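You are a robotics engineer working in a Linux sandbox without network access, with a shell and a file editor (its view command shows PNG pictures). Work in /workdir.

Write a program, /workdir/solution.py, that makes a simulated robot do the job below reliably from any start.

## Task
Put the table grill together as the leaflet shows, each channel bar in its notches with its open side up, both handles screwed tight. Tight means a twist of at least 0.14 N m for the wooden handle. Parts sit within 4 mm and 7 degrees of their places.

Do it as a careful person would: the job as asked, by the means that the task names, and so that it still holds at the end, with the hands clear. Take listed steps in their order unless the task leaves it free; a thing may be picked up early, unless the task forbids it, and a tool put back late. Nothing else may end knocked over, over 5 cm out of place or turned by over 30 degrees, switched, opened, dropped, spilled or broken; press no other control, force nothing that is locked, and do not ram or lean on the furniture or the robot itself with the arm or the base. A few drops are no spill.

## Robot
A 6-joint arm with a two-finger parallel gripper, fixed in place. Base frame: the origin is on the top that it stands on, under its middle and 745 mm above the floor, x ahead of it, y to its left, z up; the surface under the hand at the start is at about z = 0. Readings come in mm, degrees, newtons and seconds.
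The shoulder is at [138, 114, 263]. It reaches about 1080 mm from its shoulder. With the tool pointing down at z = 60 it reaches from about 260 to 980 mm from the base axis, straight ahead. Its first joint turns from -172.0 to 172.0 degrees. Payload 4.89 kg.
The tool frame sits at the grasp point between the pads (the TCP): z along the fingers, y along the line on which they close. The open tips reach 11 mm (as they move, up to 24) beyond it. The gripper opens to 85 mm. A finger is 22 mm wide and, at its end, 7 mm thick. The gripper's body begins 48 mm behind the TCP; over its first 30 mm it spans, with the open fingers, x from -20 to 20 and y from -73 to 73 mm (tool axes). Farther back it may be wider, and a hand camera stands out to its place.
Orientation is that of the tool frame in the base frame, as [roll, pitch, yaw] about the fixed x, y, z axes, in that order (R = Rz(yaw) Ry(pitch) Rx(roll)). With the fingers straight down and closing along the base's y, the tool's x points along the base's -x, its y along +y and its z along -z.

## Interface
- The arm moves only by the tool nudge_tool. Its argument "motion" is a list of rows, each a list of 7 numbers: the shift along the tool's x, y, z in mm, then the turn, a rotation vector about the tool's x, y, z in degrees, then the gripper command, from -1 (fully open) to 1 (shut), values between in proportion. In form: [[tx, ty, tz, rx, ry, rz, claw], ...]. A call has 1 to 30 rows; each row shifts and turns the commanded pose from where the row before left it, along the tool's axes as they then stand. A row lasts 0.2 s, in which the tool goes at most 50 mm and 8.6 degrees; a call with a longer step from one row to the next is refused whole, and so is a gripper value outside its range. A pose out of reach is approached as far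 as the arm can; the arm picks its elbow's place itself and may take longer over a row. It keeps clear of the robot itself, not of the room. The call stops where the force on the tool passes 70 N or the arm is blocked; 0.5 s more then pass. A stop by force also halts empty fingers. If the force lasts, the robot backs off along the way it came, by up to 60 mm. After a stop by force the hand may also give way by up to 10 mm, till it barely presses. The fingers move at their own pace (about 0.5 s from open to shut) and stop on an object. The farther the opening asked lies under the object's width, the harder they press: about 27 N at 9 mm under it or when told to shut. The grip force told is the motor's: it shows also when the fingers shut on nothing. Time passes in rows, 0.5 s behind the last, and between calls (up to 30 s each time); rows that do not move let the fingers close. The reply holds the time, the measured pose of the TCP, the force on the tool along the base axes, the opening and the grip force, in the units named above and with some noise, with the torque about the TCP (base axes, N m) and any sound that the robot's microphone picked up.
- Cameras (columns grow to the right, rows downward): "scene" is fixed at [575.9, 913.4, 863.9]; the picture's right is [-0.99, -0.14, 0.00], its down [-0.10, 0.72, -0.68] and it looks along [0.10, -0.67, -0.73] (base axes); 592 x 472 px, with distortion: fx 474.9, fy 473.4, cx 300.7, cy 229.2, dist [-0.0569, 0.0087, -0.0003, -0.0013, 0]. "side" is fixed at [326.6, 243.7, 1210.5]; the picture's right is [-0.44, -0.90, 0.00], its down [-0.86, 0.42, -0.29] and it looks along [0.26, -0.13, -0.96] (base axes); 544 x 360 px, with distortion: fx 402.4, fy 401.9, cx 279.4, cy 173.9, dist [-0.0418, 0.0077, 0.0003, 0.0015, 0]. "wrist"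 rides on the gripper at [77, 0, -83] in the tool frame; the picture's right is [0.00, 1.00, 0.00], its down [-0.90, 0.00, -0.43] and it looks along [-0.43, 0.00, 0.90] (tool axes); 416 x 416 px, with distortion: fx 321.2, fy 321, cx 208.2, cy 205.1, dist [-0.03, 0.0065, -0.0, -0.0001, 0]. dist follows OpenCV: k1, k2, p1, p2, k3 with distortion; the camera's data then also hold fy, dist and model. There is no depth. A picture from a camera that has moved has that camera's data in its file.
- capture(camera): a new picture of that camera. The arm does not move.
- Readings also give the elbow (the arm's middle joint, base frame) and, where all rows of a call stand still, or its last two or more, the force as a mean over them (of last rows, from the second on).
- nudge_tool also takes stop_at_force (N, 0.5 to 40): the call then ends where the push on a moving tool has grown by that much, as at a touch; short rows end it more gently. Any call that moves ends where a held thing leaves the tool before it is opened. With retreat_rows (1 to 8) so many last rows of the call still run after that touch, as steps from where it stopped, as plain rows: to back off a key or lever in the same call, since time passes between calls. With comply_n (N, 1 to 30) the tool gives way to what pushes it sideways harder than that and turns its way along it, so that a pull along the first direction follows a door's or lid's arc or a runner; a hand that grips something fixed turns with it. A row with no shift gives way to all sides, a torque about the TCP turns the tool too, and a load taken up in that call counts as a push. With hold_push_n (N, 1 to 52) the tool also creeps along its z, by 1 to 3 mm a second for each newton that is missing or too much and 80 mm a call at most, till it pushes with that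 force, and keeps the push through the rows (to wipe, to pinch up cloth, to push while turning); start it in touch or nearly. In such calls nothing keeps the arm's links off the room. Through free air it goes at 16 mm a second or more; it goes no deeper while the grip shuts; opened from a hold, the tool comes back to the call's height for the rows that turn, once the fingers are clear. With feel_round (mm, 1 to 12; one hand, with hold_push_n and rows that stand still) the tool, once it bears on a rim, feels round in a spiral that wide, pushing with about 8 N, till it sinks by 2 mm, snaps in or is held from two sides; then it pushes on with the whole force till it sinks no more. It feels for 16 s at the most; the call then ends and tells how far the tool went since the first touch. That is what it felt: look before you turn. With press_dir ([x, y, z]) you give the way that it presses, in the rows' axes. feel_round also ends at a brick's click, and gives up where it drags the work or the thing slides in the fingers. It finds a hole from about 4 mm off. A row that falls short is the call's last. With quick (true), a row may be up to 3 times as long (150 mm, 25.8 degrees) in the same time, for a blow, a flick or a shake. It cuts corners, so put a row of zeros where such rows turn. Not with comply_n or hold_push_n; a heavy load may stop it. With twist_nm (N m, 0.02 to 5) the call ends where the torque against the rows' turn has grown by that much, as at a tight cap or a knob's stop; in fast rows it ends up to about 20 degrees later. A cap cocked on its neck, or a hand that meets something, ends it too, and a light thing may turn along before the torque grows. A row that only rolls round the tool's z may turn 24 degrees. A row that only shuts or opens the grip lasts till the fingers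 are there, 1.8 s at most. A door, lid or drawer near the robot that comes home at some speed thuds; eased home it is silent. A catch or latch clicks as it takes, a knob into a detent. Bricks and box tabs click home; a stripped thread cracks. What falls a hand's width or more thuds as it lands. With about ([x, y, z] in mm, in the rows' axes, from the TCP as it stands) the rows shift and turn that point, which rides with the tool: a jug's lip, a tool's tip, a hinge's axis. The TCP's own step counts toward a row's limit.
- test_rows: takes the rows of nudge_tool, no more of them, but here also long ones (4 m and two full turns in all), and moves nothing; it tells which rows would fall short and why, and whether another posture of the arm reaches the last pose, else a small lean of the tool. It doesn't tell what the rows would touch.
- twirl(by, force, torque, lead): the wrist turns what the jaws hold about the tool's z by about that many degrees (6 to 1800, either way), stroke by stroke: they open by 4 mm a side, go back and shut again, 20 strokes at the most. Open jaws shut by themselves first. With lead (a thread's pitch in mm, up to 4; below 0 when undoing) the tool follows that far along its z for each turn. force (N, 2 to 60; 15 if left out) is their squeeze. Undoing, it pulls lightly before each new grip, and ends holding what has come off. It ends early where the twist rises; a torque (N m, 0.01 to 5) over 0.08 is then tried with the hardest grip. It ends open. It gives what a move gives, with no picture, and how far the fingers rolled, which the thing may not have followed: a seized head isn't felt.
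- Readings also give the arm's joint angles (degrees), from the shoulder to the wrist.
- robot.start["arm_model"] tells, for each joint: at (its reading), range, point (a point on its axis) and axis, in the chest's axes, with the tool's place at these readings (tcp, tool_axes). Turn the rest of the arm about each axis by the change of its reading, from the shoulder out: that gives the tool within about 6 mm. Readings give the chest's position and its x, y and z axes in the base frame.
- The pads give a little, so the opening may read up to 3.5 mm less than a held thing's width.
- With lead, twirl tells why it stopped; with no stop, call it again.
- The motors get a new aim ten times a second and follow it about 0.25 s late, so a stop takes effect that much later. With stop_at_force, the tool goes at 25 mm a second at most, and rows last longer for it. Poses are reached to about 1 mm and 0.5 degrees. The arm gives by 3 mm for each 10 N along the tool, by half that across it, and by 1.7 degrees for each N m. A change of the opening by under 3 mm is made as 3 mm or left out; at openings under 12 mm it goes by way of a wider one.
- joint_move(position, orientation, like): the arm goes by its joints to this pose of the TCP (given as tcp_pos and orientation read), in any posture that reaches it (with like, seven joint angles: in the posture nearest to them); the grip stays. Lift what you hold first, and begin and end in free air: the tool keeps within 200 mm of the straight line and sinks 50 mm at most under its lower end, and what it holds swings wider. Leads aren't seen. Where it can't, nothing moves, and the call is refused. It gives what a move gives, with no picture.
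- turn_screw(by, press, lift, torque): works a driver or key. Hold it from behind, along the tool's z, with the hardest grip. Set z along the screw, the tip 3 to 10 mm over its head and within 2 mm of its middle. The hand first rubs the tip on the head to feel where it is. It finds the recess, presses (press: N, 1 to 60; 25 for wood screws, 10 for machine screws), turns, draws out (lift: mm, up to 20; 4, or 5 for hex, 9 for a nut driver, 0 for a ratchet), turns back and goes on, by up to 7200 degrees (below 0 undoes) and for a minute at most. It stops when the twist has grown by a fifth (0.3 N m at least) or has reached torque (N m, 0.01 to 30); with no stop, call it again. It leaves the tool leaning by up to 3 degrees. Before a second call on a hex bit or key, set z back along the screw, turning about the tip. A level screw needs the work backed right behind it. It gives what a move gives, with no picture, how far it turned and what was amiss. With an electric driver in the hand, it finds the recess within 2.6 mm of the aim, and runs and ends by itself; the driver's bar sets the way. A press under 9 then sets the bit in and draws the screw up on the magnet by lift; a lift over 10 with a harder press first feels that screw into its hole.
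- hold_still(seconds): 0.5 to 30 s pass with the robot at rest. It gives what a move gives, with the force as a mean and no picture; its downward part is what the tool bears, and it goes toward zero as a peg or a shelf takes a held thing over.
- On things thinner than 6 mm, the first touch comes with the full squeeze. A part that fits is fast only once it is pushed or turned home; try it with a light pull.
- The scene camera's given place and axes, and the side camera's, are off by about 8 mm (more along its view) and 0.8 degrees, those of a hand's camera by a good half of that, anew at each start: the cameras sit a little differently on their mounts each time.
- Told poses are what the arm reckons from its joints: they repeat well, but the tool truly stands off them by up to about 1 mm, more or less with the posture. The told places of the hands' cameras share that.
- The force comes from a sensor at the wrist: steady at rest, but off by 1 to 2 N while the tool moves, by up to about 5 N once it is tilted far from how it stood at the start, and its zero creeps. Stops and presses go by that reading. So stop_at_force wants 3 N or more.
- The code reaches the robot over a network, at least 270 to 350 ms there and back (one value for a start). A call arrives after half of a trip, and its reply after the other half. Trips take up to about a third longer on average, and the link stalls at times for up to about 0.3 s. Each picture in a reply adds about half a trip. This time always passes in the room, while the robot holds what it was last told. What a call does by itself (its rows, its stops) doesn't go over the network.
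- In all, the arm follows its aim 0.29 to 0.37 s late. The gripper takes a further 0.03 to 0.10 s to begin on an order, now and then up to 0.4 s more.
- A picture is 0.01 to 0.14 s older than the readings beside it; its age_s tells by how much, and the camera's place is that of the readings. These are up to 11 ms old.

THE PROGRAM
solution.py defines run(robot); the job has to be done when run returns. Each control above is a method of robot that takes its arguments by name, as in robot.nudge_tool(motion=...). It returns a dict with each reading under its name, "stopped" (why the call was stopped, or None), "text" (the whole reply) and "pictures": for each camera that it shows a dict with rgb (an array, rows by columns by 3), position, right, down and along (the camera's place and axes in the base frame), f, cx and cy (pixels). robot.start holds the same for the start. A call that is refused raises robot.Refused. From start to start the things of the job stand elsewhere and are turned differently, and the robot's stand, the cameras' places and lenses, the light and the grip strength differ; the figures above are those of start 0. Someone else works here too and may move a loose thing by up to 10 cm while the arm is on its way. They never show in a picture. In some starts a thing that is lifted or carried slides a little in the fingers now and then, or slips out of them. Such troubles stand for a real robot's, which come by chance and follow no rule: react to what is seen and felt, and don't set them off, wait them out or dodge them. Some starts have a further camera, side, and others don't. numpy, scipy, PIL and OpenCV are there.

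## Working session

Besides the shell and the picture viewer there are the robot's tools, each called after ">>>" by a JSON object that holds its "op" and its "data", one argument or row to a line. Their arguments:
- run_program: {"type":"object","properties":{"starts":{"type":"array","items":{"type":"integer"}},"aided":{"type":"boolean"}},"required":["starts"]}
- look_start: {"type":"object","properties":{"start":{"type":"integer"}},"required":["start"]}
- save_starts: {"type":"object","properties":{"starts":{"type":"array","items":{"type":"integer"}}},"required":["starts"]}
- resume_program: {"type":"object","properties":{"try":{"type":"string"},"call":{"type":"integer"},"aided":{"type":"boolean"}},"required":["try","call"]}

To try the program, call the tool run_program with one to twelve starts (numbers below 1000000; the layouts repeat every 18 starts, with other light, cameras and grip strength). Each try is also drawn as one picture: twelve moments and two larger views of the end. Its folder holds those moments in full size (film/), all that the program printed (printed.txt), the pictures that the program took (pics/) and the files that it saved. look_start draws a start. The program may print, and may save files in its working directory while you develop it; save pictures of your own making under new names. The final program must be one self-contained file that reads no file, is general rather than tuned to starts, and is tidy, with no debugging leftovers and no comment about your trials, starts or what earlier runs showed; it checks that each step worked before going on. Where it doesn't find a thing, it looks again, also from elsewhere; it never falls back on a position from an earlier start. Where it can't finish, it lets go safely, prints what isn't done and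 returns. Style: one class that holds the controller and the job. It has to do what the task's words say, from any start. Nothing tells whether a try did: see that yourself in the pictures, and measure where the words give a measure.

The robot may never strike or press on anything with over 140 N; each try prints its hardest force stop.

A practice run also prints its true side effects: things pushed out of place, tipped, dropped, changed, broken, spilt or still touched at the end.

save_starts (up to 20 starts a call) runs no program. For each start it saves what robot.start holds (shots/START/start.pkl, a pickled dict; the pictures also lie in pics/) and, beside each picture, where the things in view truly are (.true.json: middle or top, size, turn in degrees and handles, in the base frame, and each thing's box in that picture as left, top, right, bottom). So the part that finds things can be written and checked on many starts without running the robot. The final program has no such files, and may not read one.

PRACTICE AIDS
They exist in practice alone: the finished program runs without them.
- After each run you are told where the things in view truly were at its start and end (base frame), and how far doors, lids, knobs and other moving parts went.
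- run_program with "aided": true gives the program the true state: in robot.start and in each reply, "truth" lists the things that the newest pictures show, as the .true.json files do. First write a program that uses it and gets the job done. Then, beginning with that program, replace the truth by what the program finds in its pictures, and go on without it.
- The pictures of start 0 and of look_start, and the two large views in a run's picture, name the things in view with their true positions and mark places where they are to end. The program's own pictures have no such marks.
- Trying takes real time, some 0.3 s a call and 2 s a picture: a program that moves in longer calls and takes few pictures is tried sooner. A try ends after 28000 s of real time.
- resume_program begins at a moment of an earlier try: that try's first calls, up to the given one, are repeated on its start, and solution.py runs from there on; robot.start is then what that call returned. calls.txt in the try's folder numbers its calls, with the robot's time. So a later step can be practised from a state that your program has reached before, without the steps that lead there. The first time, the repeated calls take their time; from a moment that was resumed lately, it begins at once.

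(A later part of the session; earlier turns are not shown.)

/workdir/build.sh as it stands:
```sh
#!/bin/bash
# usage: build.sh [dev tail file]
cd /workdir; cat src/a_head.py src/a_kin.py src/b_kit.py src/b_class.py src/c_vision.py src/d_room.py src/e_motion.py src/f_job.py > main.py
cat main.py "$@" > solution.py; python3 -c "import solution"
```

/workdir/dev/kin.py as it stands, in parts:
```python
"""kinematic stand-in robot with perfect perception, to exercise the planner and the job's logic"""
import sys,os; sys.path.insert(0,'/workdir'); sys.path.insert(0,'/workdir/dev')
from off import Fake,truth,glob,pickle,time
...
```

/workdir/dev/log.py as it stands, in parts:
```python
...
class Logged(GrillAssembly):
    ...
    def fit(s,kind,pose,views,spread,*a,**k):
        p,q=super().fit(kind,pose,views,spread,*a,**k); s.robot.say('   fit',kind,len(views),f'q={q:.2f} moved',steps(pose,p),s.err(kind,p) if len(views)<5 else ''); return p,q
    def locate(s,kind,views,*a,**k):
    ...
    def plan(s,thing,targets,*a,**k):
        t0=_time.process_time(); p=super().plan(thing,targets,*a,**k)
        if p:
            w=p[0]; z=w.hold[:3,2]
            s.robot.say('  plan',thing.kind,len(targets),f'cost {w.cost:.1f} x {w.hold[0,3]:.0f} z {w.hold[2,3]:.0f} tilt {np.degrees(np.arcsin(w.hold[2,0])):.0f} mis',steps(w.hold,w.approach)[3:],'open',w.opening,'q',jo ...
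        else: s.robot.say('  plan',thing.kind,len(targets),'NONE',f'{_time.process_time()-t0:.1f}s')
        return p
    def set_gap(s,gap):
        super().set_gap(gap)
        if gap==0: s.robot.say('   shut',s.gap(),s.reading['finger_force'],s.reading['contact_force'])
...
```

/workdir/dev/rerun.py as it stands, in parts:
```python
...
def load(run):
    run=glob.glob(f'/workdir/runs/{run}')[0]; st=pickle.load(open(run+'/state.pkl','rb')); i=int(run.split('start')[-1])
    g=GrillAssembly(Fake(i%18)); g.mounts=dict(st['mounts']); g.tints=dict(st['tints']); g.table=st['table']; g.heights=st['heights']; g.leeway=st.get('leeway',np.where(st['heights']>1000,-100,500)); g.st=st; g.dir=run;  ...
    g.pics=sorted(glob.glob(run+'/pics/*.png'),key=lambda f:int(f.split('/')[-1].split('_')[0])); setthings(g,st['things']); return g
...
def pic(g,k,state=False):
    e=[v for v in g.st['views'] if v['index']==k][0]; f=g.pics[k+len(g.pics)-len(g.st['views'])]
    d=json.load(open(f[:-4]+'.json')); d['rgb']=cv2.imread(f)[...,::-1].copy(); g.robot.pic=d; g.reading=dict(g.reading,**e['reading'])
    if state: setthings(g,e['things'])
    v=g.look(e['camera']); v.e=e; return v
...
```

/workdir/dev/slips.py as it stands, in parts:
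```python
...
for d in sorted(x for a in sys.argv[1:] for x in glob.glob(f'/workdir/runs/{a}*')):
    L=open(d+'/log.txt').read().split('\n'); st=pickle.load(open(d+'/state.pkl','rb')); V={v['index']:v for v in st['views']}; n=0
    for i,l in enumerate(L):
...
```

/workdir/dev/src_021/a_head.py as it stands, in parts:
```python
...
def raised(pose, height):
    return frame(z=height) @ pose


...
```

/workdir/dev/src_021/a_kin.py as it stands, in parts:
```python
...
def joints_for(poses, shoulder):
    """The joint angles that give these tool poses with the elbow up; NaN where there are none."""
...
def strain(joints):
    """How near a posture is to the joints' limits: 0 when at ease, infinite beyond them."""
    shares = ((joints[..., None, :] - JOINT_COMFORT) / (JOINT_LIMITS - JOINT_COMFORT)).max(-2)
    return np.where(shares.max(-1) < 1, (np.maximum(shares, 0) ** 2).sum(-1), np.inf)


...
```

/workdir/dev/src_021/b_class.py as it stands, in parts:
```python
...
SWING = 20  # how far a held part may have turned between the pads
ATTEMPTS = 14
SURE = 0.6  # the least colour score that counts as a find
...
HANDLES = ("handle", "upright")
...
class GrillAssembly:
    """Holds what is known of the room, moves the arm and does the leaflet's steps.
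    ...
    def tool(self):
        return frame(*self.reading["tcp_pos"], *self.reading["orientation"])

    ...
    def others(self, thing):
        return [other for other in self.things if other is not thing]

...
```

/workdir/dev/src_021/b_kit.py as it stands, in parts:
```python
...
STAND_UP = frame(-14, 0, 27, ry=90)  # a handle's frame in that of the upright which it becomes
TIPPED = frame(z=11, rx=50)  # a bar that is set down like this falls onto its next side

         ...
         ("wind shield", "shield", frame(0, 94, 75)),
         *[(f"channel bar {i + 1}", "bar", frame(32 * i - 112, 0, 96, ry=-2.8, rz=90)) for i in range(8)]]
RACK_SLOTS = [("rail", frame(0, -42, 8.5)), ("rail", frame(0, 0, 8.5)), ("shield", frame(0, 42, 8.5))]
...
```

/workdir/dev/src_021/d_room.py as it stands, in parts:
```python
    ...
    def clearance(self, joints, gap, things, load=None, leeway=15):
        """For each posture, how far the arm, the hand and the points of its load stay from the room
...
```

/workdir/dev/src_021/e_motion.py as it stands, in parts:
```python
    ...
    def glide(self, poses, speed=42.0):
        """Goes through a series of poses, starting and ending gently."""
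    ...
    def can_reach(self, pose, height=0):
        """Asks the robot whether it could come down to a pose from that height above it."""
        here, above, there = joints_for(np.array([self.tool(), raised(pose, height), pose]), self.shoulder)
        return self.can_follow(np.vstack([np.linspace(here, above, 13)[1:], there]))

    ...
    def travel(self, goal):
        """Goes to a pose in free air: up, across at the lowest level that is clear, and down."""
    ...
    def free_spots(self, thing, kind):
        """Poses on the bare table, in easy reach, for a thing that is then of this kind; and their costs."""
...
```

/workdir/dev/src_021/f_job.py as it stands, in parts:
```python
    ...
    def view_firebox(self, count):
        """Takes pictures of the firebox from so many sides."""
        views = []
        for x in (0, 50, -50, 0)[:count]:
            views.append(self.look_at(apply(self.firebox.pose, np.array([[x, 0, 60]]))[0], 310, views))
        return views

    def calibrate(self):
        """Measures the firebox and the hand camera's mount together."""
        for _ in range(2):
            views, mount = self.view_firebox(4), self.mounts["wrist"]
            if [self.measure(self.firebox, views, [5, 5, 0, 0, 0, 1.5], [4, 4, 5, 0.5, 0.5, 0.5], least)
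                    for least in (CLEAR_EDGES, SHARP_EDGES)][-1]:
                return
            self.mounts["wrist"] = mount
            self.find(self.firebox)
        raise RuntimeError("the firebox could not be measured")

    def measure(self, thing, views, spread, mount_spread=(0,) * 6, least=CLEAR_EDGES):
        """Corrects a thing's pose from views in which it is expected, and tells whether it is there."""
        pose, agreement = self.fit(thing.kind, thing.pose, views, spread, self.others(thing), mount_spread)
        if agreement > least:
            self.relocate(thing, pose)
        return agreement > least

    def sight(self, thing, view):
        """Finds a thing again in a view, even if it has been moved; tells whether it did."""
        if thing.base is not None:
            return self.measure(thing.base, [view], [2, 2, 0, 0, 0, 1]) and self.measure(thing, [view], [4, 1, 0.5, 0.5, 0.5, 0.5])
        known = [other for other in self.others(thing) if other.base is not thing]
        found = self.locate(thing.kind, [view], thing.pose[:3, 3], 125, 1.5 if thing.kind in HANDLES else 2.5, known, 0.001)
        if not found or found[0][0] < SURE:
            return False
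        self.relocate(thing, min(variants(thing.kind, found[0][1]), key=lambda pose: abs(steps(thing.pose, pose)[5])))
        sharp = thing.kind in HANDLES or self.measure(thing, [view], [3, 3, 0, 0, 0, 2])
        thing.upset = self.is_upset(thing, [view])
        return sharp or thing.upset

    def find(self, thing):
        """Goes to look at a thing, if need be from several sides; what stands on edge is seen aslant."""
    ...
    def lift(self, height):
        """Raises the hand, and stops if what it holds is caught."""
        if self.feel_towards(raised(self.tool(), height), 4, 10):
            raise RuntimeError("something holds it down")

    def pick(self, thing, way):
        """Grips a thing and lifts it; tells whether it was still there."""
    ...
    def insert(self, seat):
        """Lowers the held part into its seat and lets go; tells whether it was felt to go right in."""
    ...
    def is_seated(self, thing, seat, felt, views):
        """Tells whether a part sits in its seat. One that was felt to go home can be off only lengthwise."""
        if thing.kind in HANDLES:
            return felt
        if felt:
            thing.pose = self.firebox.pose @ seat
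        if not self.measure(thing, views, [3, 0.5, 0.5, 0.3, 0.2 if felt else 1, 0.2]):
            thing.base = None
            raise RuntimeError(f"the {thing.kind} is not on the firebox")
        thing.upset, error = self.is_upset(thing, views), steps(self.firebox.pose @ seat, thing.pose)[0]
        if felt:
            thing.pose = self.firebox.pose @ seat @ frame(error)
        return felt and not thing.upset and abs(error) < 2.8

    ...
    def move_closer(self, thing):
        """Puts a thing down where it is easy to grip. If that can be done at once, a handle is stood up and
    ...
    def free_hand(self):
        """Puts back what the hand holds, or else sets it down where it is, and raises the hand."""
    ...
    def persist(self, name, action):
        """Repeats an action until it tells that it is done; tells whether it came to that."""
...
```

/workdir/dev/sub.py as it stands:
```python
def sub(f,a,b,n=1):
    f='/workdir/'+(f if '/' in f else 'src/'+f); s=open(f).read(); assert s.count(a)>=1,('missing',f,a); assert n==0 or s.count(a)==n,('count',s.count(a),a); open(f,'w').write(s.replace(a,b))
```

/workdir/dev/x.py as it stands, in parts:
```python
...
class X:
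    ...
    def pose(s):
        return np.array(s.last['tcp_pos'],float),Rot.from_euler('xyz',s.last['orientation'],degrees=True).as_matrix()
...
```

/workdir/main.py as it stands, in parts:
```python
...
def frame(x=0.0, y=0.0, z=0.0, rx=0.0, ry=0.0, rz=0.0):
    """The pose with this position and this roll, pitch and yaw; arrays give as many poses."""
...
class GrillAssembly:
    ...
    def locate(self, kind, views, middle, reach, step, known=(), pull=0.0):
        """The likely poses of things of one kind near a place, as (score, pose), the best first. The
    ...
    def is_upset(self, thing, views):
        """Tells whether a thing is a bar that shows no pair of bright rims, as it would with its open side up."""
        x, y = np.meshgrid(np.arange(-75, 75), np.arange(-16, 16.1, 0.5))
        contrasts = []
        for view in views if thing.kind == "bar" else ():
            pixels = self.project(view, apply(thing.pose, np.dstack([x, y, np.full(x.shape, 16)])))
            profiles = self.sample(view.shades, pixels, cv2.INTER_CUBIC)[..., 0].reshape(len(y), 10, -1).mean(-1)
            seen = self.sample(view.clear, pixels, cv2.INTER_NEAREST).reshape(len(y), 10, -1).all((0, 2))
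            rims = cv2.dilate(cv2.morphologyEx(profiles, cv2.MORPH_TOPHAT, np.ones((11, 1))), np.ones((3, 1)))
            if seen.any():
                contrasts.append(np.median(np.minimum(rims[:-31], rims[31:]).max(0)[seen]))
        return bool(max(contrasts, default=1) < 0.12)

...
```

View /workdir/v/m.png

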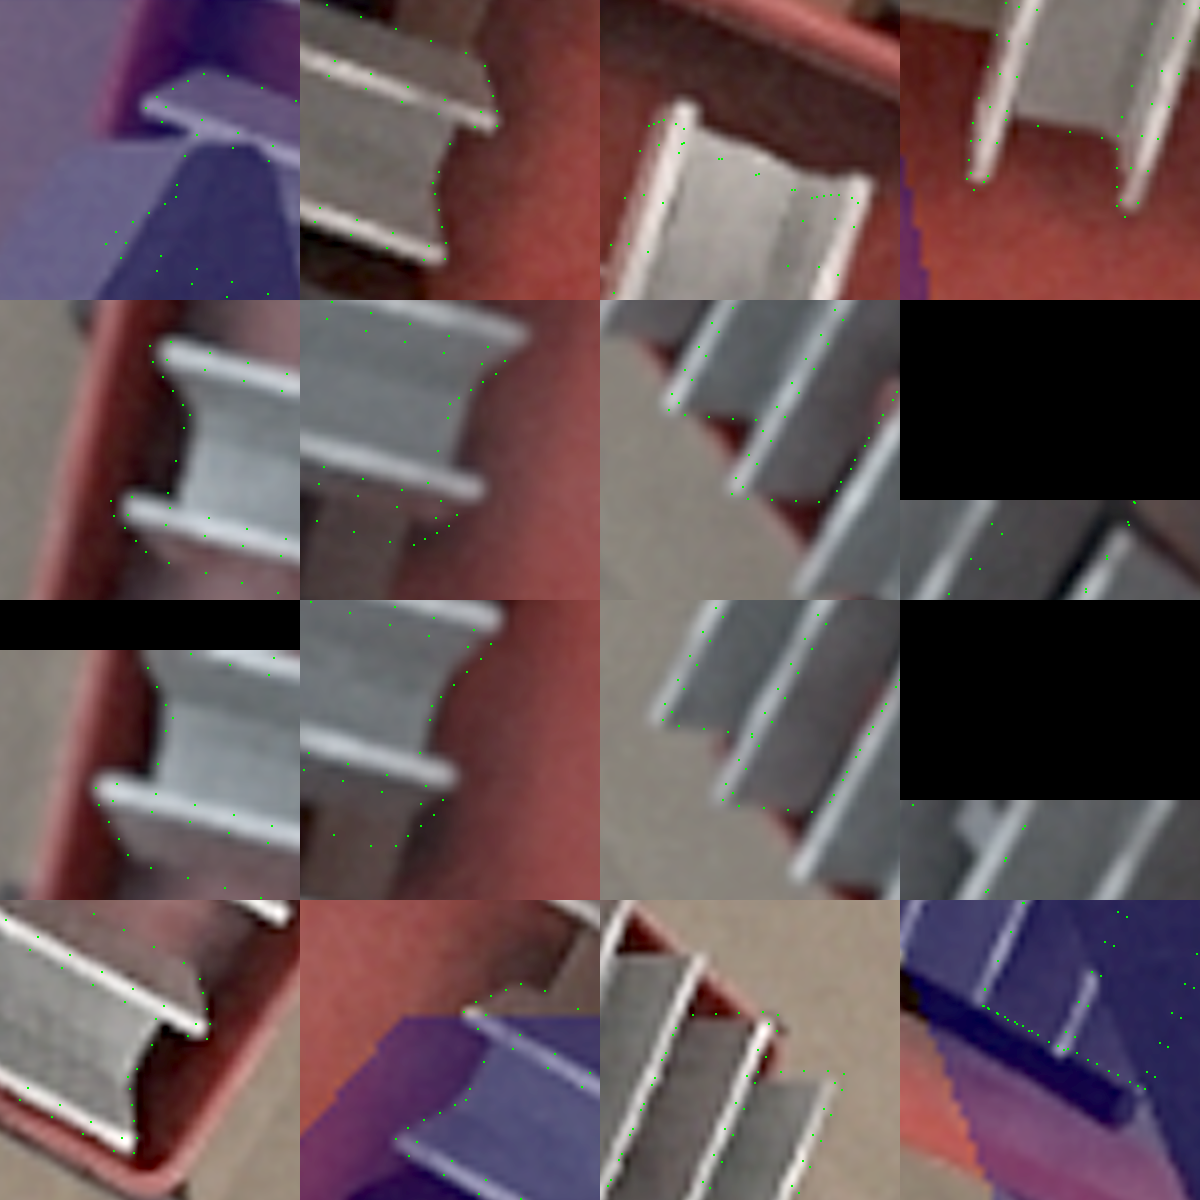

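```bash
cd /workdir && cat > /tmp/e4.py <<'E'
import sys; sys.path.insert(0,'/workdir/dev')
from sub import sub
sub('b_kit.py',"TIPPED = frame(z=11, rx=50)","TIPPED = frame(z=15, rx=62)")
sub('b_class.py',"ATTEMPTS = 14","ATTEMPTS = 20")
sub('f_job.py','''        """Takes pictures of the firebox from so many sides."""
        views = []
        for x in (0, 50, -50, 0)[:count]:''','''        """Takes so many pictures of the firebox: two from above its ends, the others aslant."""
        views = []
        for x in (88, -88, 0, 0, 0)[:count]:''')
sub('f_job.py',"self.view_firebox(4)","self.view_firebox(5)")
sub('f_job.py','''        sharp = thing.kind in HANDLES or self.measure(thing, [view], [3, 3, 0, 0, 0, 2])
        thing.upset = self.is_upset(thing, [view])
        return sharp or thing.upset''','''        thing.upset = self.is_upset(thing, [view])
        return thing.kind in HANDLES or thing.upset or self.measure(thing, [view], [3, 3, 0, 0, 0, 2])''')
sub('f_job.py',"abs(error) < 2.8","abs(error) < 2.2")
sub('dev/log.py',"if len(views)<5 else","if len(views)<6 else")
E
python3 /tmp/e4.py
cat > dev/j_tip.py <<'E'

def tilt_of(g,t):
    T=g.robot.truth; T=T['things'] if isinstance(T,dict) else T; c=[u for u in T if u['name']=='channel bar' and norm(np.subtract(u['centre'][:2],t.pose[:2,3]))<25]
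    return c[0]['tilt'] if c else 180
def job(g):
    g.persist('ready',lambda:True); bars=[t for t in g.things if t.kind=='bar']; bars.sort(key=lambda t:norm(t.pose[:3,3]-g.shoulder))
    for t in bars[:5:2]:
        seq=[]
        try:
            g.find(t); t.upset=True
            for k in range(8):
                g.move_closer(t); g.find(t); seq.append(tilt_of(g,t))
                if not t.upset: break
        except Exception as e: seq.append(repr(e)[:60]); g.free_hand()
        print('tips',seq)
E
./build.sh dev/log.py dev/j_tip.py; cat > /tmp/a.py <<'E'
import sys,re; sys.path.insert(0,'/workdir/dev')
from rerun import *
import main,inspect,textwrap
src=textwrap.dedent(inspect.getsource(GrillAssembly.is_upset)).replace("bool(max(contrasts, default=1) < 0.12)","max(contrasts, default=1)"); ns=dict(vars(main)); exec(src,ns)
U=[];N=[]
for d in sorted(glob.glob('/workdir/runs/021_*')):
    g=load(d.split('/')[-1])
    for l in open(d+'/log.txt'):
        m=re.search(r'p(\d+)\] FIND bar\[(.*)\]',l)
        if not m: continue
        v=pic(g,int(m[1])+1,True); c=np.array(m[2].split(),float); t=min([t for t in g.things if t.kind=='bar'],key=lambda t:norm(t.pose[:3,3]-c))
        f=g.locate('bar',[v],c,125,2.5,g.others(t),0.001)
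        if not f: continue
        t.pose=f[0][1]; T=v.e['truth']; T=T['things'] if isinstance(T,dict) else T
        u=[u for u in T if u['name']=='channel bar' and norm(np.subtract(u['centre'][:2],t.pose[:2,3]))<15]
        (N if u and u[0]['tilt']<10 else U).append(ns['is_upset'](g,t,[v]))
print(len(N),np.sort(N)[:6],np.sort(U))
E
python3 /tmp/a.py
```

```text
110 [0.33 0.34 0.36 0.38 0.38 0.39] [0.   0.   0.   0.   0.   0.01 0.01 0.36]
```

```bash
cd /workdir && sed -i "s/^        (N if u and/        if not(u and u[0]['tilt']<10): print(d[-8:],m[1],[x['tilt'] for x in u],round(ns['is_upset'](g,t,[v]),2))\n        (N if u and/" /tmp/a.py && python3 /tmp/a.py
```

```text
_start14 195 [90] 0.01
1_start8 158 [90] 0.0
1_start8 160 [] 0.0
1_start8 162 [90] 0.01
1_start8 164 [90] 0.0
1_start8 166 [45] 0.36
1_start8 188 [90] 0.0
1_start8 205 [90] 0.0
110 [0.33 0.34 0.36 0.38 0.38 0.39] [0.   0.   0.   0.   0.   0.01 0.01 0.36]
```

>>> {"op": "run_program", "data": {
  "starts": [2,3,5,6,0,16],
  "aided": true
}}

```text
start 2: the program ran to its end; ended at 263 s after 149 calls; force stops 0; side effects: none; picture: runs/022_start2/film.png
truly, at the start (base frame, mm): table grill firebox middle [400.0, -330.0, 51.0], turned -180.0 degrees; ember pan middle [-77.0, -440.0, 21.0], turned 170.0 degrees; grease gutter middle [402.0, -57.0, 9.0], turned -92.0 degrees; notched rail middle [167.0, -413.0, 26.0], turned -92.0 degrees; notched rail middle [125.0, -411.0, 26.0], turned -92.0 degrees; wind shield middle [83.0, -409.0, 49.0], turned -92.0 degrees; channel bar middle [662.0, -128.0, 8.0], turned -24.0 degrees; channel bar middle [785.0, -309.0, 8.0], turned -102.0 degrees; channel bar middle [543.0, -537.0, 8.0], turned 92.0 degrees; channel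 bar middle [703.0, -383.0, 8.0], turned -98.0 degrees; channel bar middle [754.0, -435.0, 8.0], turned -90.0 degrees; channel bar middle [695.0, -486.0, 8.0], turned 80.0 degrees; channel bar middle [666.0, -701.0, 8.0], turned 78.0 degrees; channel bar middle [783.0, -583.0, 8.0], turned -96.0 degrees; wooden handle middle [505.0, -152.0, 14.0], turned -130.0 degrees; wooden handle middle [377.0, -497.0, 14.0], turned 146.0 degrees
truly, at the end (base frame, mm): table grill firebox middle [400.0, -330.0, 51.0], turned -180.0 degrees; ember pan middle [-77.0, -440.0, 21.0], turned 170.0 degrees; grease gutter middle [402.0, -57.0, 9.0], turned -92.0 degrees; notched rail middle [167.0, -413.0, 26.0], turned -92.0 degrees; notched rail middle [125.0, -411.0, 26.0], turned -92.0 degrees; wind shield middle [83.0, -409.0, 49.0], turned -92.0 degrees; channel bar middle [741.0, -81.0, 8.0], turned -90.0 degrees; channel bar middle [784.0, -315.0, 8.0], turned -98.0 degrees; channel bar middle [543.0, -537.0, 8.0], turned 92.0 degrees; channel bar middle [740.0, -160.0, 8.0], turned 90.0 degrees; channel bar middle [754.0, -435.0, 8.0], turned -90.0 degrees; channel bar middle [579.0, 0.0, 8.0], turned -90.0 degrees; channel bar middle [666.0, -701.0, 8.0], turned 78.0 degrees; channel bar middle [783.0, -583.0, 8.0], turned -96.0 degrees; wooden handle middle [505.0, -152.0, 14.0], turned -130.0 degrees; wooden handle middle [377.0, -497.0, 14.0], turned 146.0 degrees
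tips [0]
tips [0]
tips [0]

start 3: the program ran to its end; ended at 299 s after 159 calls; force stops 0; side effects: none; picture: runs/022_start3/film.png
truly, at the start (base frame, mm): table grill firebox middle [487.0, -324.0, 51.0], turned 178.0 degrees; ember pan middle [-6.0, -400.0, 21.0], turned 165.0 degrees; grease gutter middle [362.0, -49.0, 9.0], turned 171.0 degrees; notched rail middle [242.0, -390.0, 26.0], turned -87.0 degrees; notched rail middle [200.0, -392.0, 26.0], turned -87.0 degrees; wind shield middle [159.0, -394.0, 49.0], turned -87.0 degrees; channel bar middle [915.0, -203.0, 8.0], turned 140.0 degrees; channel bar middle [724.0, -363.0, 8.0], turned 177.0 degrees; channel bar middle [836.0, -340.0, 8.0], turned -83.0 degrees; channel bar middle [861.0, -394.0, 8.0], turned -83.0 degrees; channel bar middle [845.0, -448.0, 8.0], turned -81.0 degrees; channel bar middle [554.0, -529.0, 8.0], turned 135.0 degrees; channel bar middle [780.0, -643.0, 8.0], turned 99.0 degrees; channel bar middle [866.0, -540.0, 8.0], turned 96.0 degrees; wooden handle middle [740.0, -116.0, 14.0], turned 177.0 degrees; wooden handle middle [381.0, -531.0, 14.0], turned 22.0 degrees
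truly, at the end (base frame, mm): table grill firebox middle [487.0, -324.0, 51.0], turned 178.0 degrees; ember pan middle [-6.0, -400.0, 21.0], turned 165.0 degrees; grease gutter middle [362.0, -49.0, 9.0], turned 171.0 degrees; notched rail middle [242.0, -390.0, 26.0], turned -87.0 degrees; notched rail middle [200.0, -392.0, 26.0], turned -87.0 degrees; wind shield middle [159.0, -394.0, 49.0], turned -87.0 degrees; channel bar middle [915.0, -203.0, 8.0], turned 140.0 degrees; channel bar middle [724.0, -363.0, 8.0], turned 177.0 degrees; channel bar middle [616.0, -40.0, 8.0], turned 1.0 degrees; channel bar middle [739.0, -201.0, 8.0], turned 59.0 degrees; channel bar middle [845.0, -448.0, 8.0], turned -81.0 degrees; channel bar middle [781.0, 3.0, 8.0], turned 91.0 degrees; channel bar middle [780.0, -643.0, 8.0], turned 99.0 degrees; channel bar middle [866.0, -540.0, 8.0], turned 96.0 degrees; wooden handle middle [740.0, -116.0, 14.0], turned 177.0 degrees; wooden handle middle [381.0, -531.0, 14.0], turned 22.0 degrees
tips [0]
tips [0]
tips [0]

start 5: the program ran to its end; ended at 284 s after 155 calls; force stops 0; side effects: none; picture: runs/022_start5/film.png
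truly, at the start (base frame, mm): table grill firebox middle [350.0, -510.0, 51.0], turned -85.0 degrees; ember pan middle [301.0, -919.0, 21.0], turned 0.0 degrees; grease gutter middle [59.0, -437.0, 9.0], turned -55.0 degrees; notched rail middle [395.0, -746.0, 26.0], turned 0.0 degrees; notched rail middle [395.0, -788.0, 26.0], turned 0.0 degrees; wind shield middle [395.0, -830.0, 49.0], turned 0.0 degrees; channel bar middle [295.0, -181.0, 8.0], turned 6.0 degrees; channel bar middle [421.0, -163.0, 8.0], turned 19.0 degrees; channel bar middle [232.0, -115.0, 8.0], turned -167.0 degrees; channel bar middle [474.0, -280.0, 8.0], turned -92.0 degrees; channel bar middle [338.0, -189.0, 8.0], turned -179.0 degrees; channel bar middle [485.0, -155.0, 8.0], turned 0.0 degrees; channel bar middle [643.0, -113.0, 8.0], turned -99.0 degrees; channel bar middle [660.0, -308.0, 8.0], turned -176.0 degrees; wooden handle middle [156.0, -251.0, 14.0], turned -41.0 degrees; wooden handle middle [99.0, -838.0, 14.0], turned -144.0 degrees
truly, at the end (base frame, mm): table grill firebox middle [350.0, -510.0, 51.0], turned -85.0 degrees; ember pan middle [301.0, -919.0, 21.0], turned 0.0 degrees; grease gutter middle [59.0, -437.0, 9.0], turned -55.0 degrees; notched rail middle [395.0, -746.0, 26.0], turned 0.0 degrees; notched rail middle [395.0, -788.0, 26.0], turned 0.0 degrees; wind shield middle [395.0, -830.0, 49.0], turned 0.0 degrees; channel bar middle [295.0, -181.0, 8.0], turned 6.0 degrees; channel bar middle [421.0, -163.0, 8.0], turned 19.0 degrees; channel bar middle [501.0, 43.0, 8.0], turned 90.0 degrees; channel bar middle [474.0, -280.0, 8.0], turned -92.0 degrees; channel bar middle [580.0, -440.0, 8.0], turned 60.0 degrees; channel bar middle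 [540.0, -38.0, 8.0], turned -90.0 degrees; channel bar middle [643.0, -113.0, 8.0], turned -99.0 degrees; channel bar middle [660.0, -308.0, 8.0], turned -176.0 degrees; wooden handle middle [156.0, -251.0, 14.0], turned -41.0 degrees; wooden handle middle [99.0, -838.0, 14.0], turned -144.0 degrees
tips [0]
tips [0]
tips [0]

start 6: the program ran to its end; ended at 255 s after 151 calls; force stops 0; side effects: none; picture: runs/022_start6/film.png
truly, at the start (base frame, mm): table grill firebox middle [497.0, -319.0, 51.0], turned 179.0 degrees; ember pan middle [33.0, -347.0, 21.0], turned -90.0 degrees; grease gutter middle [481.0, -163.0, 9.0], turned -180.0 degrees; notched rail middle [260.0, -399.0, 26.0], turned -94.0 degrees; notched rail middle [218.0, -396.0, 26.0], turned -94.0 degrees; wind shield middle [176.0, -393.0, 49.0], turned -94.0 degrees; channel bar middle [806.0, -274.0, 8.0], turned 118.0 degrees; channel bar middle [788.0, -114.0, 8.0], turned 109.0 degrees; channel bar middle [722.0, -671.0, 8.0], turned -71.0 degrees; channel bar middle [938.0, -247.0, 8.0], turned -166.0 degrees; channel bar middle [887.0, -395.0, 8.0], turned -101.0 degrees; channel bar middle [805.0, -446.0, 8.0], turned 91.0 degrees; channel bar middle [568.0, -551.0, 8.0], turned 23.0 degrees; channel bar middle [710.0, -553.0, 8.0], turned -74.0 degrees; wooden handle middle [753.0, -379.0, 14.0], turned -76.0 degrees; wooden handle middle [441.0, -77.0, 14.0], turned 130.0 degrees
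truly, at the end (base frame, mm): table grill firebox middle [497.0, -319.0, 51.0], turned 179.0 degrees; ember pan middle [33.0, -347.0, 21.0], turned -90.0 degrees; grease gutter middle [481.0, -163.0, 9.0], turned -180.0 degrees; notched rail middle [260.0, -399.0, 26.0], turned -94.0 degrees; notched rail middle [218.0, -396.0, 26.0], turned -94.0 degrees; wind shield middle [176.0, -393.0, 49.0], turned -94.0 degrees; channel bar middle [780.0, -121.0, 8.0], turned 90.0 degrees; channel bar middle [779.0, -40.0, 8.0], turned 90.0 degrees; channel bar middle [722.0, -671.0, 8.0], turned -71.0 degrees; channel bar middle [938.0, -247.0, 8.0], turned -166.0 degrees; channel bar middle [887.0, -395.0, 8.0], turned -101.0 degrees; channel bar middle [579.0, 0.0, 8.0], turned 120.0 degrees; channel bar middle [568.0, -551.0, 8.0], turned 23.0 degrees; channel bar middle [710.0, -553.0, 8.0], turned -74.0 degrees; wooden handle middle [753.0, -379.0, 14.0], turned -76.0 degrees; wooden handle middle [441.0, -77.0, 14.0], turned 130.0 degrees
tips [0]
tips [0]
tips [0]

start 0: the program ran to its end; ended at 257 s after 154 calls; force stops 0; side effects: none; picture: runs/022_start0/film.png
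truly, at the start (base frame, mm): table grill firebox middle [585.0, 119.0, 51.0], turned -140.0 degrees; ember pan middle [299.0, -302.0, 21.0], turned -53.0 degrees; grease gutter middle [484.0, 251.0, 9.0], turned -135.0 degrees; notched rail middle [415.0, -76.0, 26.0], turned -47.0 degrees; notched rail middle [384.0, -105.0, 26.0], turned -47.0 degrees; wind shield middle [354.0, -134.0, 49.0], turned -47.0 degrees; channel bar middle [741.0, 475.0, 8.0], turned -174.0 degrees; channel bar middle [487.0, 451.0, 8.0], turned -105.0 degrees; channel bar middle [854.0, 391.0, 8.0], turned -53.0 degrees; channel bar middle [923.0, 193.0, 8.0], turned -34.0 degrees; channel bar middle [817.0, 33.0, 8.0], turned 122.0 degrees; channel bar middle [914.0, 336.0, 8.0], turned -61.0 degrees; channel bar middle [1073.0, 282.0, 8.0], turned -144.0 degrees; channel bar middle [1046.0, 120.0, 8.0], turned 129.0 degrees; wooden handle middle [412.0, 349.0, 14.0], turned -63.0 degrees; wooden handle middle [305.0, 161.0, 14.0], turned -160.0 degrees
truly, at the end (base frame, mm): table grill firebox middle [585.0, 119.0, 51.0], turned -140.0 degrees; ember pan middle [299.0, -302.0, 21.0], turned -53.0 degrees; grease gutter middle [484.0, 251.0, 9.0], turned -135.0 degrees; notched rail middle [415.0, -76.0, 26.0], turned -47.0 degrees; notched rail middle [384.0, -105.0, 26.0], turned -47.0 degrees; wind shield middle [354.0, -134.0, 49.0], turned -47.0 degrees; channel bar middle [620.0, 480.0, 8.0], turned 151.0 degrees; channel bar middle [540.0, 481.0, 8.0], turned 150.0 degrees; channel bar middle [854.0, 391.0, 8.0], turned -53.0 degrees; channel bar middle [658.0, 442.0, 8.0], turned -31.0 degrees; channel bar middle [817.0, 33.0, 8.0], turned 122.0 degrees; channel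 bar middle [914.0, 336.0, 8.0], turned -61.0 degrees; channel bar middle [1073.0, 282.0, 8.0], turned -144.0 degrees; channel bar middle [1046.0, 120.0, 8.0], turned 129.0 degrees; wooden handle middle [412.0, 349.0, 14.0], turned -63.0 degrees; wooden handle middle [305.0, 161.0, 14.0], turned -160.0 degrees
tips [0]
tips [0]
tips [0]

start 16: the program ran to its end; ended at 287 s after 155 calls; force stops 0; side effects: none; picture: runs/022_start16/film.png
truly, at the start (base frame, mm): table grill firebox middle [513.0, 45.0, 51.0], turned -135.0 degrees; ember pan middle [248.0, -338.0, 21.0], turned -20.0 degrees; grease gutter middle [293.0, 229.0, 9.0], turned 38.0 degrees; notched rail middle [384.0, -159.0, 26.0], turned -40.0 degrees; notched rail middle [357.0, -191.0, 26.0], turned -40.0 degrees; wind shield middle [330.0, -223.0, 49.0], turned -40.0 degrees; channel bar middle [736.0, 256.0, 8.0], turned -170.0 degrees; channel bar middle [684.0, 18.0, 8.0], turned -48.0 degrees; channel bar middle [577.0, 443.0, 8.0], turned -45.0 degrees; channel bar middle [928.0, 73.0, 8.0], turned 115.0 degrees; channel bar middle [791.0, -84.0, 8.0], turned 107.0 degrees; channel bar middle [876.0, 138.0, 8.0], turned -57.0 degrees; channel bar middle [918.0, 273.0, 8.0], turned -37.0 degrees; channel bar middle [737.0, 4.0, 8.0], turned 130.0 degrees; wooden handle middle [854.0, 360.0, 14.0], turned -64.0 degrees; wooden handle middle [385.0, 177.0, 14.0], turned 142.0 degrees
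truly, at the end (base frame, mm): table grill firebox middle [513.0, 45.0, 51.0], turned -135.0 degrees; ember pan middle [248.0, -338.0, 21.0], turned -20.0 degrees; grease gutter middle [293.0, 229.0, 9.0], turned 38.0 degrees; notched rail middle [384.0, -159.0, 26.0], turned -40.0 degrees; notched rail middle [357.0, -191.0, 26.0], turned -40.0 degrees; wind shield middle [330.0, -223.0, 49.0], turned -40.0 degrees; channel bar middle [736.0, 256.0, 8.0], turned -170.0 degrees; channel bar middle [383.0, 398.0, 8.0], turned 120.0 degrees; channel bar middle [619.0, 480.0, 8.0], turned -30.0 degrees; channel bar middle [928.0, 73.0, 8.0], turned 115.0 degrees; channel bar middle [579.0, 317.0, 8.0], turned -119.0 degrees; channel bar middle [876.0, 138.0, 8.0], turned -57.0 degrees; channel bar middle [918.0, 273.0, 8.0], turned -37.0 degrees; channel bar middle [737.0, 4.0, 8.0], turned 130.0 degrees; wooden handle middle [854.0, 360.0, 14.0], turned -64.0 degrees; wooden handle middle [385.0, 177.0, 14.0], turned 142.0 degrees
tips [0]
tips [0]
tips [0]
```

```bash
cd /workdir && cat > dev/j_tip.py <<'E'

def tilt_of(g,t):
    T=g.robot.truth; T=T['things'] if isinstance(T,dict) else T; c=[u for u in T if u['name']=='channel bar' and norm(np.subtract(u['centre'][:2],t.pose[:2,3]))<25]
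    return c[0]['tilt'] if c else 180
def upset(g,t,sign):
    g.find(t); spots,costs=g.free_spots(t,'bar'); way,_=g.plan(t,spots,costs); g.pick(t,way)
    P=spots@frame(z=76,rx=sign*92)@g.held.grasp; q=joints_for(P,g.shoulder)
    for i in np.argsort(strain(q)+costs):
        if np.isfinite(strain(q[i])) and g.clearance(q[i],17,g.others(t))>4 and g.can_reach(P[i],50): break
    g.travel(raised(P[i],40)); g.glide([g.tool(),P[i]]); g.held=None; g.set_gap(30); g.glide([g.tool(),g.tool()@frame(z=-20)]); g.lift(40); t.pose=spots[i]@frame(rz=180*(sign<0)*0)
def job(g):
    g.persist('ready',lambda:True); bars=[t for t in g.things if t.kind=='bar']; bars.sort(key=lambda t:norm(t.pose[:3,3]-g.shoulder))
    t=bars[1]
    for n in range(8):
        seq=[]
        try:
            upset(g,t,(-1)**n); g.find(t); seq.append(tilt_of(g,t))
            for k in range(7):
                if not t.upset: break
                g.move_closer(t); g.find(t); seq.append(tilt_of(g,t))
        except Exception as e: seq.append(repr(e)[:60]); g.free_hand()
        print(seq,end=' ')
E
./build.sh dev/log.py dev/j_tip.py
```

```text
(no output)
```

>>> {"op": "run_program", "data": {
  "starts": [2,5,16],
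  "aided": true
}}

```text
start 2: the program ran to its end; ended at 592 s after 535 calls; force stops 0; side effects: none; picture: runs/023_start2/film.png
truly, at the start (base frame, mm): table grill firebox middle [400.0, -330.0, 51.0], turned -180.0 degrees; ember pan middle [-77.0, -440.0, 21.0], turned 170.0 degrees; grease gutter middle [402.0, -57.0, 9.0], turned -92.0 degrees; notched rail middle [167.0, -413.0, 26.0], turned -92.0 degrees; notched rail middle [125.0, -411.0, 26.0], turned -92.0 degrees; wind shield middle [83.0, -409.0, 49.0], turned -92.0 degrees; channel bar middle [662.0, -128.0, 8.0], turned -24.0 degrees; channel bar middle [785.0, -309.0, 8.0], turned -102.0 degrees; channel bar middle [543.0, -537.0, 8.0], turned 92.0 degrees; channel bar middle [703.0, -383.0, 8.0], turned -98.0 degrees; channel bar middle [754.0, -435.0, 8.0], turned -90.0 degrees; channel bar middle [695.0, -486.0, 8.0], turned 80.0 degrees; channel bar middle [666.0, -701.0, 8.0], turned 78.0 degrees; channel bar middle [783.0, -583.0, 8.0], turned -96.0 degrees; wooden handle middle [505.0, -152.0, 14.0], turned -130.0 degrees; wooden handle middle [377.0, -497.0, 14.0], turned 146.0 degrees
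truly, at the end (base frame, mm): table grill firebox middle [401.0, -330.0, 51.0], turned 179.0 degrees; ember pan middle [-77.0, -440.0, 21.0], turned 170.0 degrees; grease gutter middle [402.0, -57.0, 9.0], turned -92.0 degrees; notched rail middle [167.0, -413.0, 26.0], turned -92.0 degrees; notched rail middle [125.0, -411.0, 26.0], turned -92.0 degrees; wind shield middle [83.0, -409.0, 49.0], turned -92.0 degrees; channel bar middle [662.0, -128.0, 8.0], turned -24.0 degrees; channel bar middle [785.0, -309.0, 8.0], turned -102.0 degrees; channel bar middle [486.0, -595.0, 8.0], turned 95.0 degrees; channel bar middle [703.0, -383.0, 8.0], turned -98.0 degrees; channel bar middle [754.0, -435.0, 8.0], turned -90.0 degrees; channel bar middle [695.0, -486.0, 8.0], turned 80.0 degrees; channel bar middle [666.0, -701.0, 8.0], turned 78.0 degrees; channel bar middle [783.0, -583.0, 8.0], turned -96.0 degrees; wooden handle middle [505.0, -152.0, 14.0], turned -130.0 degrees; wooden handle middle [377.0, -497.0, 14.0], turned 146.0 degrees
["RuntimeError('the fingers did not shut on it')"] ["RuntimeError('no free way for the arm')"] ["RuntimeError('the arm did not arrive: stopped in row 8: the "] ["RuntimeError('no free way for the arm')"] ["RuntimeError('the arm did not arrive: stopped in row 8: the "] ["RuntimeError('no free way for the arm')"] ["RuntimeError('the arm did not arrive: stopped in row 8: the "] ["RuntimeError('no free way for the arm')"]

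start 5: the program ran to its end; ended at 481 s after 405 calls; force stops 0; side effects: none; picture: runs/023_start5/film.png
truly, at the start (base frame, mm): table grill firebox middle [350.0, -510.0, 51.0], turned -85.0 degrees; ember pan middle [301.0, -919.0, 21.0], turned 0.0 degrees; grease gutter middle [59.0, -437.0, 9.0], turned -55.0 degrees; notched rail middle [395.0, -746.0, 26.0], turned 0.0 degrees; notched rail middle [395.0, -788.0, 26.0], turned 0.0 degrees; wind shield middle [395.0, -830.0, 49.0], turned 0.0 degrees; channel bar middle [295.0, -181.0, 8.0], turned 6.0 degrees; channel bar middle [421.0, -163.0, 8.0], turned 19.0 degrees; channel bar middle [232.0, -115.0, 8.0], turned -167.0 degrees; channel bar middle [474.0, -280.0, 8.0], turned -92.0 degrees; channel bar middle [338.0, -189.0, 8.0], turned -179.0 degrees; channel bar middle [485.0, -155.0, 8.0], turned 0.0 degrees; channel bar middle [643.0, -113.0, 8.0], turned -99.0 degrees; channel bar middle [660.0, -308.0, 8.0], turned -176.0 degrees; wooden handle middle [156.0, -251.0, 14.0], turned -41.0 degrees; wooden handle middle [99.0, -838.0, 14.0], turned -144.0 degrees
truly, at the end (base frame, mm): table grill firebox middle [350.0, -510.0, 51.0], turned -85.0 degrees; ember pan middle [301.0, -919.0, 21.0], turned 0.0 degrees; grease gutter middle [59.0, -437.0, 9.0], turned -55.0 degrees; notched rail middle [395.0, -746.0, 26.0], turned 0.0 degrees; notched rail middle [395.0, -788.0, 26.0], turned 0.0 degrees; wind shield middle [395.0, -830.0, 49.0], turned 0.0 degrees; channel bar middle [37.0, -507.0, 8.0], turned -153.0 degrees; channel bar middle [421.0, -163.0, 8.0], turned 19.0 degrees; channel bar middle [232.0, -115.0, 8.0], turned -167.0 degrees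; channel bar middle [474.0, -280.0, 8.0], turned -92.0 degrees; channel bar middle [338.0, -189.0, 8.0], turned -179.0 degrees; channel bar middle [485.0, -155.0, 8.0], turned 0.0 degrees; channel bar middle [643.0, -113.0, 8.0], turned -99.0 degrees; channel bar middle [660.0, -308.0, 8.0], turned -176.0 degrees; wooden handle middle [156.0, -251.0, 14.0], turned -41.0 degrees; wooden handle middle [99.0, -838.0, 14.0], turned -144.0 degrees
["RuntimeError('the arm did not arrive: stopped in row 2: the "] ["RuntimeError('the fingers met something')"] ["RuntimeError('no free way for the arm')"] ["RuntimeError('no free way for the arm')"] ["RuntimeError('no free way for the arm')"] ["RuntimeError('no free way for the arm')"] ["RuntimeError('no free way for the arm')"] ["RuntimeError('the fingers did not shut on it')"]

start 16: the program ran to its end; ended at 688 s after 747 calls; force stops 0; side effects: none; picture: runs/023_start16/film.png
truly, at the start (base frame, mm): table grill firebox middle [513.0, 45.0, 51.0], turned -135.0 degrees; ember pan middle [248.0, -338.0, 21.0], turned -20.0 degrees; grease gutter middle [293.0, 229.0, 9.0], turned 38.0 degrees; notched rail middle [384.0, -159.0, 26.0], turned -40.0 degrees; notched rail middle [357.0, -191.0, 26.0], turned -40.0 degrees; wind shield middle [330.0, -223.0, 49.0], turned -40.0 degrees; channel bar middle [736.0, 256.0, 8.0], turned -170.0 degrees; channel bar middle [684.0, 18.0, 8.0], turned -48.0 degrees; channel bar middle [577.0, 443.0, 8.0], turned -45.0 degrees; channel bar middle [928.0, 73.0, 8.0], turned 115.0 degrees; channel bar middle [791.0, -84.0, 8.0], turned 107.0 degrees; channel bar middle [876.0, 138.0, 8.0], turned -57.0 degrees; channel bar middle [918.0, 273.0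, 8.0], turned -37.0 degrees; channel bar middle [737.0, 4.0, 8.0], turned 130.0 degrees; wooden handle middle [854.0, 360.0, 14.0], turned -64.0 degrees; wooden handle middle [385.0, 177.0, 14.0], turned 142.0 degrees
truly, at the end (base frame, mm): table grill firebox middle [513.0, 45.0, 51.0], turned -135.0 degrees; ember pan middle [248.0, -338.0, 21.0], turned -20.0 degrees; grease gutter middle [293.0, 229.0, 9.0], turned 38.0 degrees; notched rail middle [384.0, -159.0, 26.0], turned -40.0 degrees; notched rail middle [357.0, -191.0, 26.0], turned -40.0 degrees; wind shield middle [330.0, -223.0, 49.0], turned -40.0 degrees; channel bar middle [736.0, 256.0, 8.0], turned -170.0 degrees; channel bar middle [684.0, 18.0, 8.0], turned -48.0 degrees; channel bar middle [577.0, 443.0, 8.0], turned -45.0 degrees; channel bar middle [928.0, 73.0, 8.0], turned 115.0 degrees; channel bar middle [791.0, -84.0, 8.0], turned 107.0 degrees; channel bar middle [876.0, 138.0, 8.0], turned -57.0 degrees; channel bar middle [918.0, 273.0, 8.0], turned -37.0 degrees; channel bar middle [741.0, 2.0, 8.0], turned 130.0 degrees; wooden handle middle [854.0, 360.0, 14.0], turned -64.0 degrees; wooden handle middle [385.0, 177.0, 14.0], turned 142.0 degrees
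["RuntimeError('no free way for the arm')"] ["RuntimeError('no free way for the arm')"] ["RuntimeError('no free way for the arm')"] ["RuntimeError('no free way for the arm')"] ["RuntimeError('no free way for the arm')"] ["RuntimeError('no free way for the arm')"] ["RuntimeError('no free way for the arm')"] ["RuntimeError('no free way for the arm')"]
```

```bash
cd /workdir && for s in 2 5 16; do grep -v -E "test_rows|fit |locate" runs/023_start$s/log.txt | sed -E 's/  +/ /g' | cut -c1-210 | sed -n 6,30p; echo; done
```

```text
[65 83s p16] FIND bar[ 542.7 -538.2 0. ]
[71 97s p17] plan bar 142 cost 0.0 x 0 z 33 tilt 0 mis [0. 0. 0.] open 32 q [-59. 49. 84. 133. 90. 119.] [-64. 51. 79. 130. 90. 26.] 1.1s
[71 97s p17] PICK bar[ 542.3 -537.4 0. ]
[77 109s p18] shut 0.0 18.8 [0.1, -0.4, 0.0]
[77 109s p18] !! pick RuntimeError('the fingers did not shut on it')
[77 109s p18] FREE_HAND
[79 114s p18] FIND bar[ 542.3 -537.4 0. ]
[86 119s p19] plan bar 142 cost 0.0 x 0 z 33 tilt 0 mis [0. 0. 0.] open 32 q [-65. 50. 82. 132. 90. 111.] [-64. 51. 79. 130. 90. 26.] 1.1s
[86 119s p19] PICK bar[ 485.2 -592.8 0. ]
[92 131s p20] shut 16.8 23.7 [-0.1, 0.8, 0.2]
[158 134s p20] FREE_HAND
[159 164s p20] PUT_DOWN
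[163 174s p20] nudge_tool ['stop_at_force=4'] row 13: PUSH [485.0, -592.9, 33.7] F [-0.2, 0.1, 0.6] [0.0, 0.08, -0.01] gap 16.8 
[163 174s p20] lowered bar [-0.2 -0.5 0.4 -0.1 -0. 0.4]
[168 185s p20] FIND bar[ 485.2 -592.8 0. ]
[175 190s p21] plan bar 142 cost 0.0 x 0 z 33 tilt 0 mis [0. 0. 0.] open 32 q [-65. 50. 82. 132. 90. 110.] [-64. 51. 79. 130. 90. 26.] 1.0s
[175 190s p21] PICK bar[ 485.1 -592.7 0. ]
[181 202s p22] shut 16.8 23.6 [-0.1, 0.5, 0.3]
[186 216s p22] !!!! ARM PRESS ['55 N'] [-39.5, 48.3, 0.0, 94.1, 41.3, 9.8, 78.9] [680.2, -28.6, 144.7] [-88.1, -0.1, -29.9]
[186 216s p22] nudge_tool [] row 8: the arm was blocked (hand on something outside) [680.2, -28.6, 144.7] F [5.0, -2.6, -4.2] [0.45, -0.32, 0.8] gap 16.8 {'the wrist leant on something, up to 67 N': ''} 
[186 216s p22] FREE_HAND
[187 218s p22] nudge_tool ['stop_at_force=10'] [680.0, -28.1, 173.3] F [5.3, -3.2, -4.0] [0.44, -0.31, 0.86] gap 16.8 {'the wrist leant on something, up to 17 N': ''} 
[187 218s p22] PUT_DOWN
[193 236s p22] nudge_tool ['stop_at_force=4'] row 13: PUSH [485.0, -593.4, 32.5] F [0.2, 0.3, 0.6] [-0.1, 0.11, 0.02] gap 16.8 
[193 236s p22] lowered bar [-0.2 -0.5 0.1 0.3 0.2 -0.1]

[66 81s p16] FIND bar[ 295.7 -182.1 0. ]
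[72 95s p17] plan bar 218 cost 0.2 x -24 z 35 tilt 10 mis [-0. -0. -0.] open 32 q [-68. 17. 149. 156. 87. 15.] [-12. 26. 129. 145. 92. -12.] 0.9s
[72 95s p17] PICK bar[ 294.9 -182.3 0. ]
[78 107s p18] shut 17.3 41.0 [-0.5, -0.1, 0.2]
[83 121s p18] !!!! ARM PRESS ['61 N'] [-84.4, 56.4, 0.0, 81.2, 39.5, 164.1, 98.3] [14.3, -545.7, 119.3] [-87.8, 0.5, 79.9]
[83 121s p18] nudge_tool [] [14.3, -545.7, 119.3] F [1.3, 0.3, 0.4] [-0.04, -0.14, -0.03] gap 16.9 {'the wrist leant on something, up to 61 N': ''} 
[84 122s p18] !!!! ARM PRESS ['75 N'] [-84.4, 56.3, 0.0, 81.3, 39.8, 164.2, 98.1] [14.1, -546.0, 119.0] [-87.9, 0.5, 79.9]
[84 122s p18] nudge_tool [] row 2: the arm was blocked (hand on something outside) [14.1, -546.0, 119.0] F [1.3, 0.6, 0.4] [-0.04, -0.13, 0.01] gap 16.9 {'the wrist leant on something, up to 77 N': ''} 
[84 122s p18] FREE_HAND
[85 125s p18] nudge_tool ['stop_at_force=10'] [14.7, -545.6, 147.7] F [1.5, -0.4, -0.3] [-0.01, -0.05, -0.12] gap 16.9 {'the wrist leant on something, up to 19 N': ''} 
[85 125s p18] PUT_DOWN
[91 143s p18] nudge_tool ['stop_at_force=4'] row 12: PUSH [297.3, -207.5, 35.0] F [-0.1, 0.2, -0.5] [-0.06, 0.0, 0.01] gap 16.9 
[91 143s p18] lowered bar [-0.5 0.8 -0.2 -0.1 0.1 0.3]
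[96 154s p18] FIND bar[ 294.9 -182.3 0. ]
[103 158s p19] plan bar 218 cost 0.2 x -24 z 35 tilt 10 mis [-0. -0. -0.] open 32 q [-68. 17. 149. 156. 87. 15.] [-12. 26. 129. 145. 92. -12.] 0.8s
[103 158s p19] PICK bar[ 294.8 -182.4 0. ]
[108 168s p20] nudge_tool ['stop_at_force=6'] row 13: PUSH [297.6, -206.4, 40.9] F [0.4, -0.8, 1.8] [0.02, -0.01, 0.03] gap 32.4 
[108 168s p20] !! pick RuntimeError('the fingers met something')
[108 168s p20] FREE_HAND
[110 173s p20] FIND bar[ 294.8 -182.4 0. ]
[119 177s p21] plan bar 218 cost 0.2 x 12 z 36 tilt 20 mis [-0. -0. -0.] open 32 q [-65. 15. 150. 146. 84. 17.] [-12. 26. 128. 134. 94. -11.] 0.8s
[119 177s p21] PICK bar[ 303. -153. 0.]
[125 189s p22] shut 16.9 40.7 [-0.6, 0.3, 3.4]
[138 192s p22] FREE_HAND
[139 202s p22] PUT_DOWN

[67 96s p16] FIND bar[737.6 4.6 0. ]
[73 111s p17] plan bar 86 cost 0.0 x 0 z 33 tilt 0 mis [0. 0. 0.] open 32 q [-11. 45. 93. 138. 90. 129.] [ 23. 49. 84. 133. 90. -7.] 0.7s
[73 111s p17] PICK bar[736.8 5.1 0. ]
[79 124s p18] shut 17.3 38.8 [-0.4, -0.8, 1.2]
[139 128s p18] FREE_HAND
[140 157s p18] PUT_DOWN
[144 166s p18] nudge_tool ['stop_at_force=4'] row 12: PUSH [736.6, 4.9, 32.7] F [0.6, 0.0, 0.0] [-0.06, 0.14, 0.05] gap 16.8 
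[144 166s p18] lowered bar [ 0.5 -0.1 0.2 0.1 0. 0.3]
[149 177s p18] FIND bar[736.8 5.1 0. ]
[156 182s p19] plan bar 86 cost 0.0 x 0 z 33 tilt 0 mis [0. 0. 0.] open 32 q [-11. 45. 93. 138. 90. 129.] [ 23. 49. 84. 133. 90. -7.] 0.6s
[156 182s p19] PICK bar[737.4 5. 0. ]
[162 195s p20] shut 16.8 38.7 [-0.1, 0.1, -0.2]
[228 198s p20] FREE_HAND
[229 231s p20] PUT_DOWN
[233 240s p20] nudge_tool ['stop_at_force=4'] row 12: PUSH [735.8, 5.5, 33.9] F [0.3, -0.3, 0.6] [-0.03, 0.12, 0.0] gap 16.8 
[233 240s p20] lowered bar [-0.3 0.5 0.2 0. 0.1 -0.3]
[238 251s p20] FIND bar[737.4 5. 0. ]
[245 256s p21] plan bar 86 cost 0.0 x 0 z 33 tilt 0 mis [0. 0. 0.] open 32 q [-11. 45. 93. 138. 90. 129.] [ 23. 49. 84. 133. 90. -7.] 0.6s
[245 256s p21] PICK bar[737. 5.3 0. ]
[251 269s p22] shut 16.8 38.7 [-0.3, 0.1, 0.1]
[315 272s p22] FREE_HAND
[316 304s p22] PUT_DOWN
[320 314s p22] nudge_tool ['stop_at_force=4'] row 12: PUSH [737.7, 5.0, 32.6] F [0.3, -0.3, 0.8] [-0.07, 0.21, 0.05] gap 16.8 
[320 314s p22] lowered bar [ 0.5 -0.2 -0.1 0.3 -0.1 0.3]
[325 325s p22] FIND bar[737. 5.3 0. ]
```

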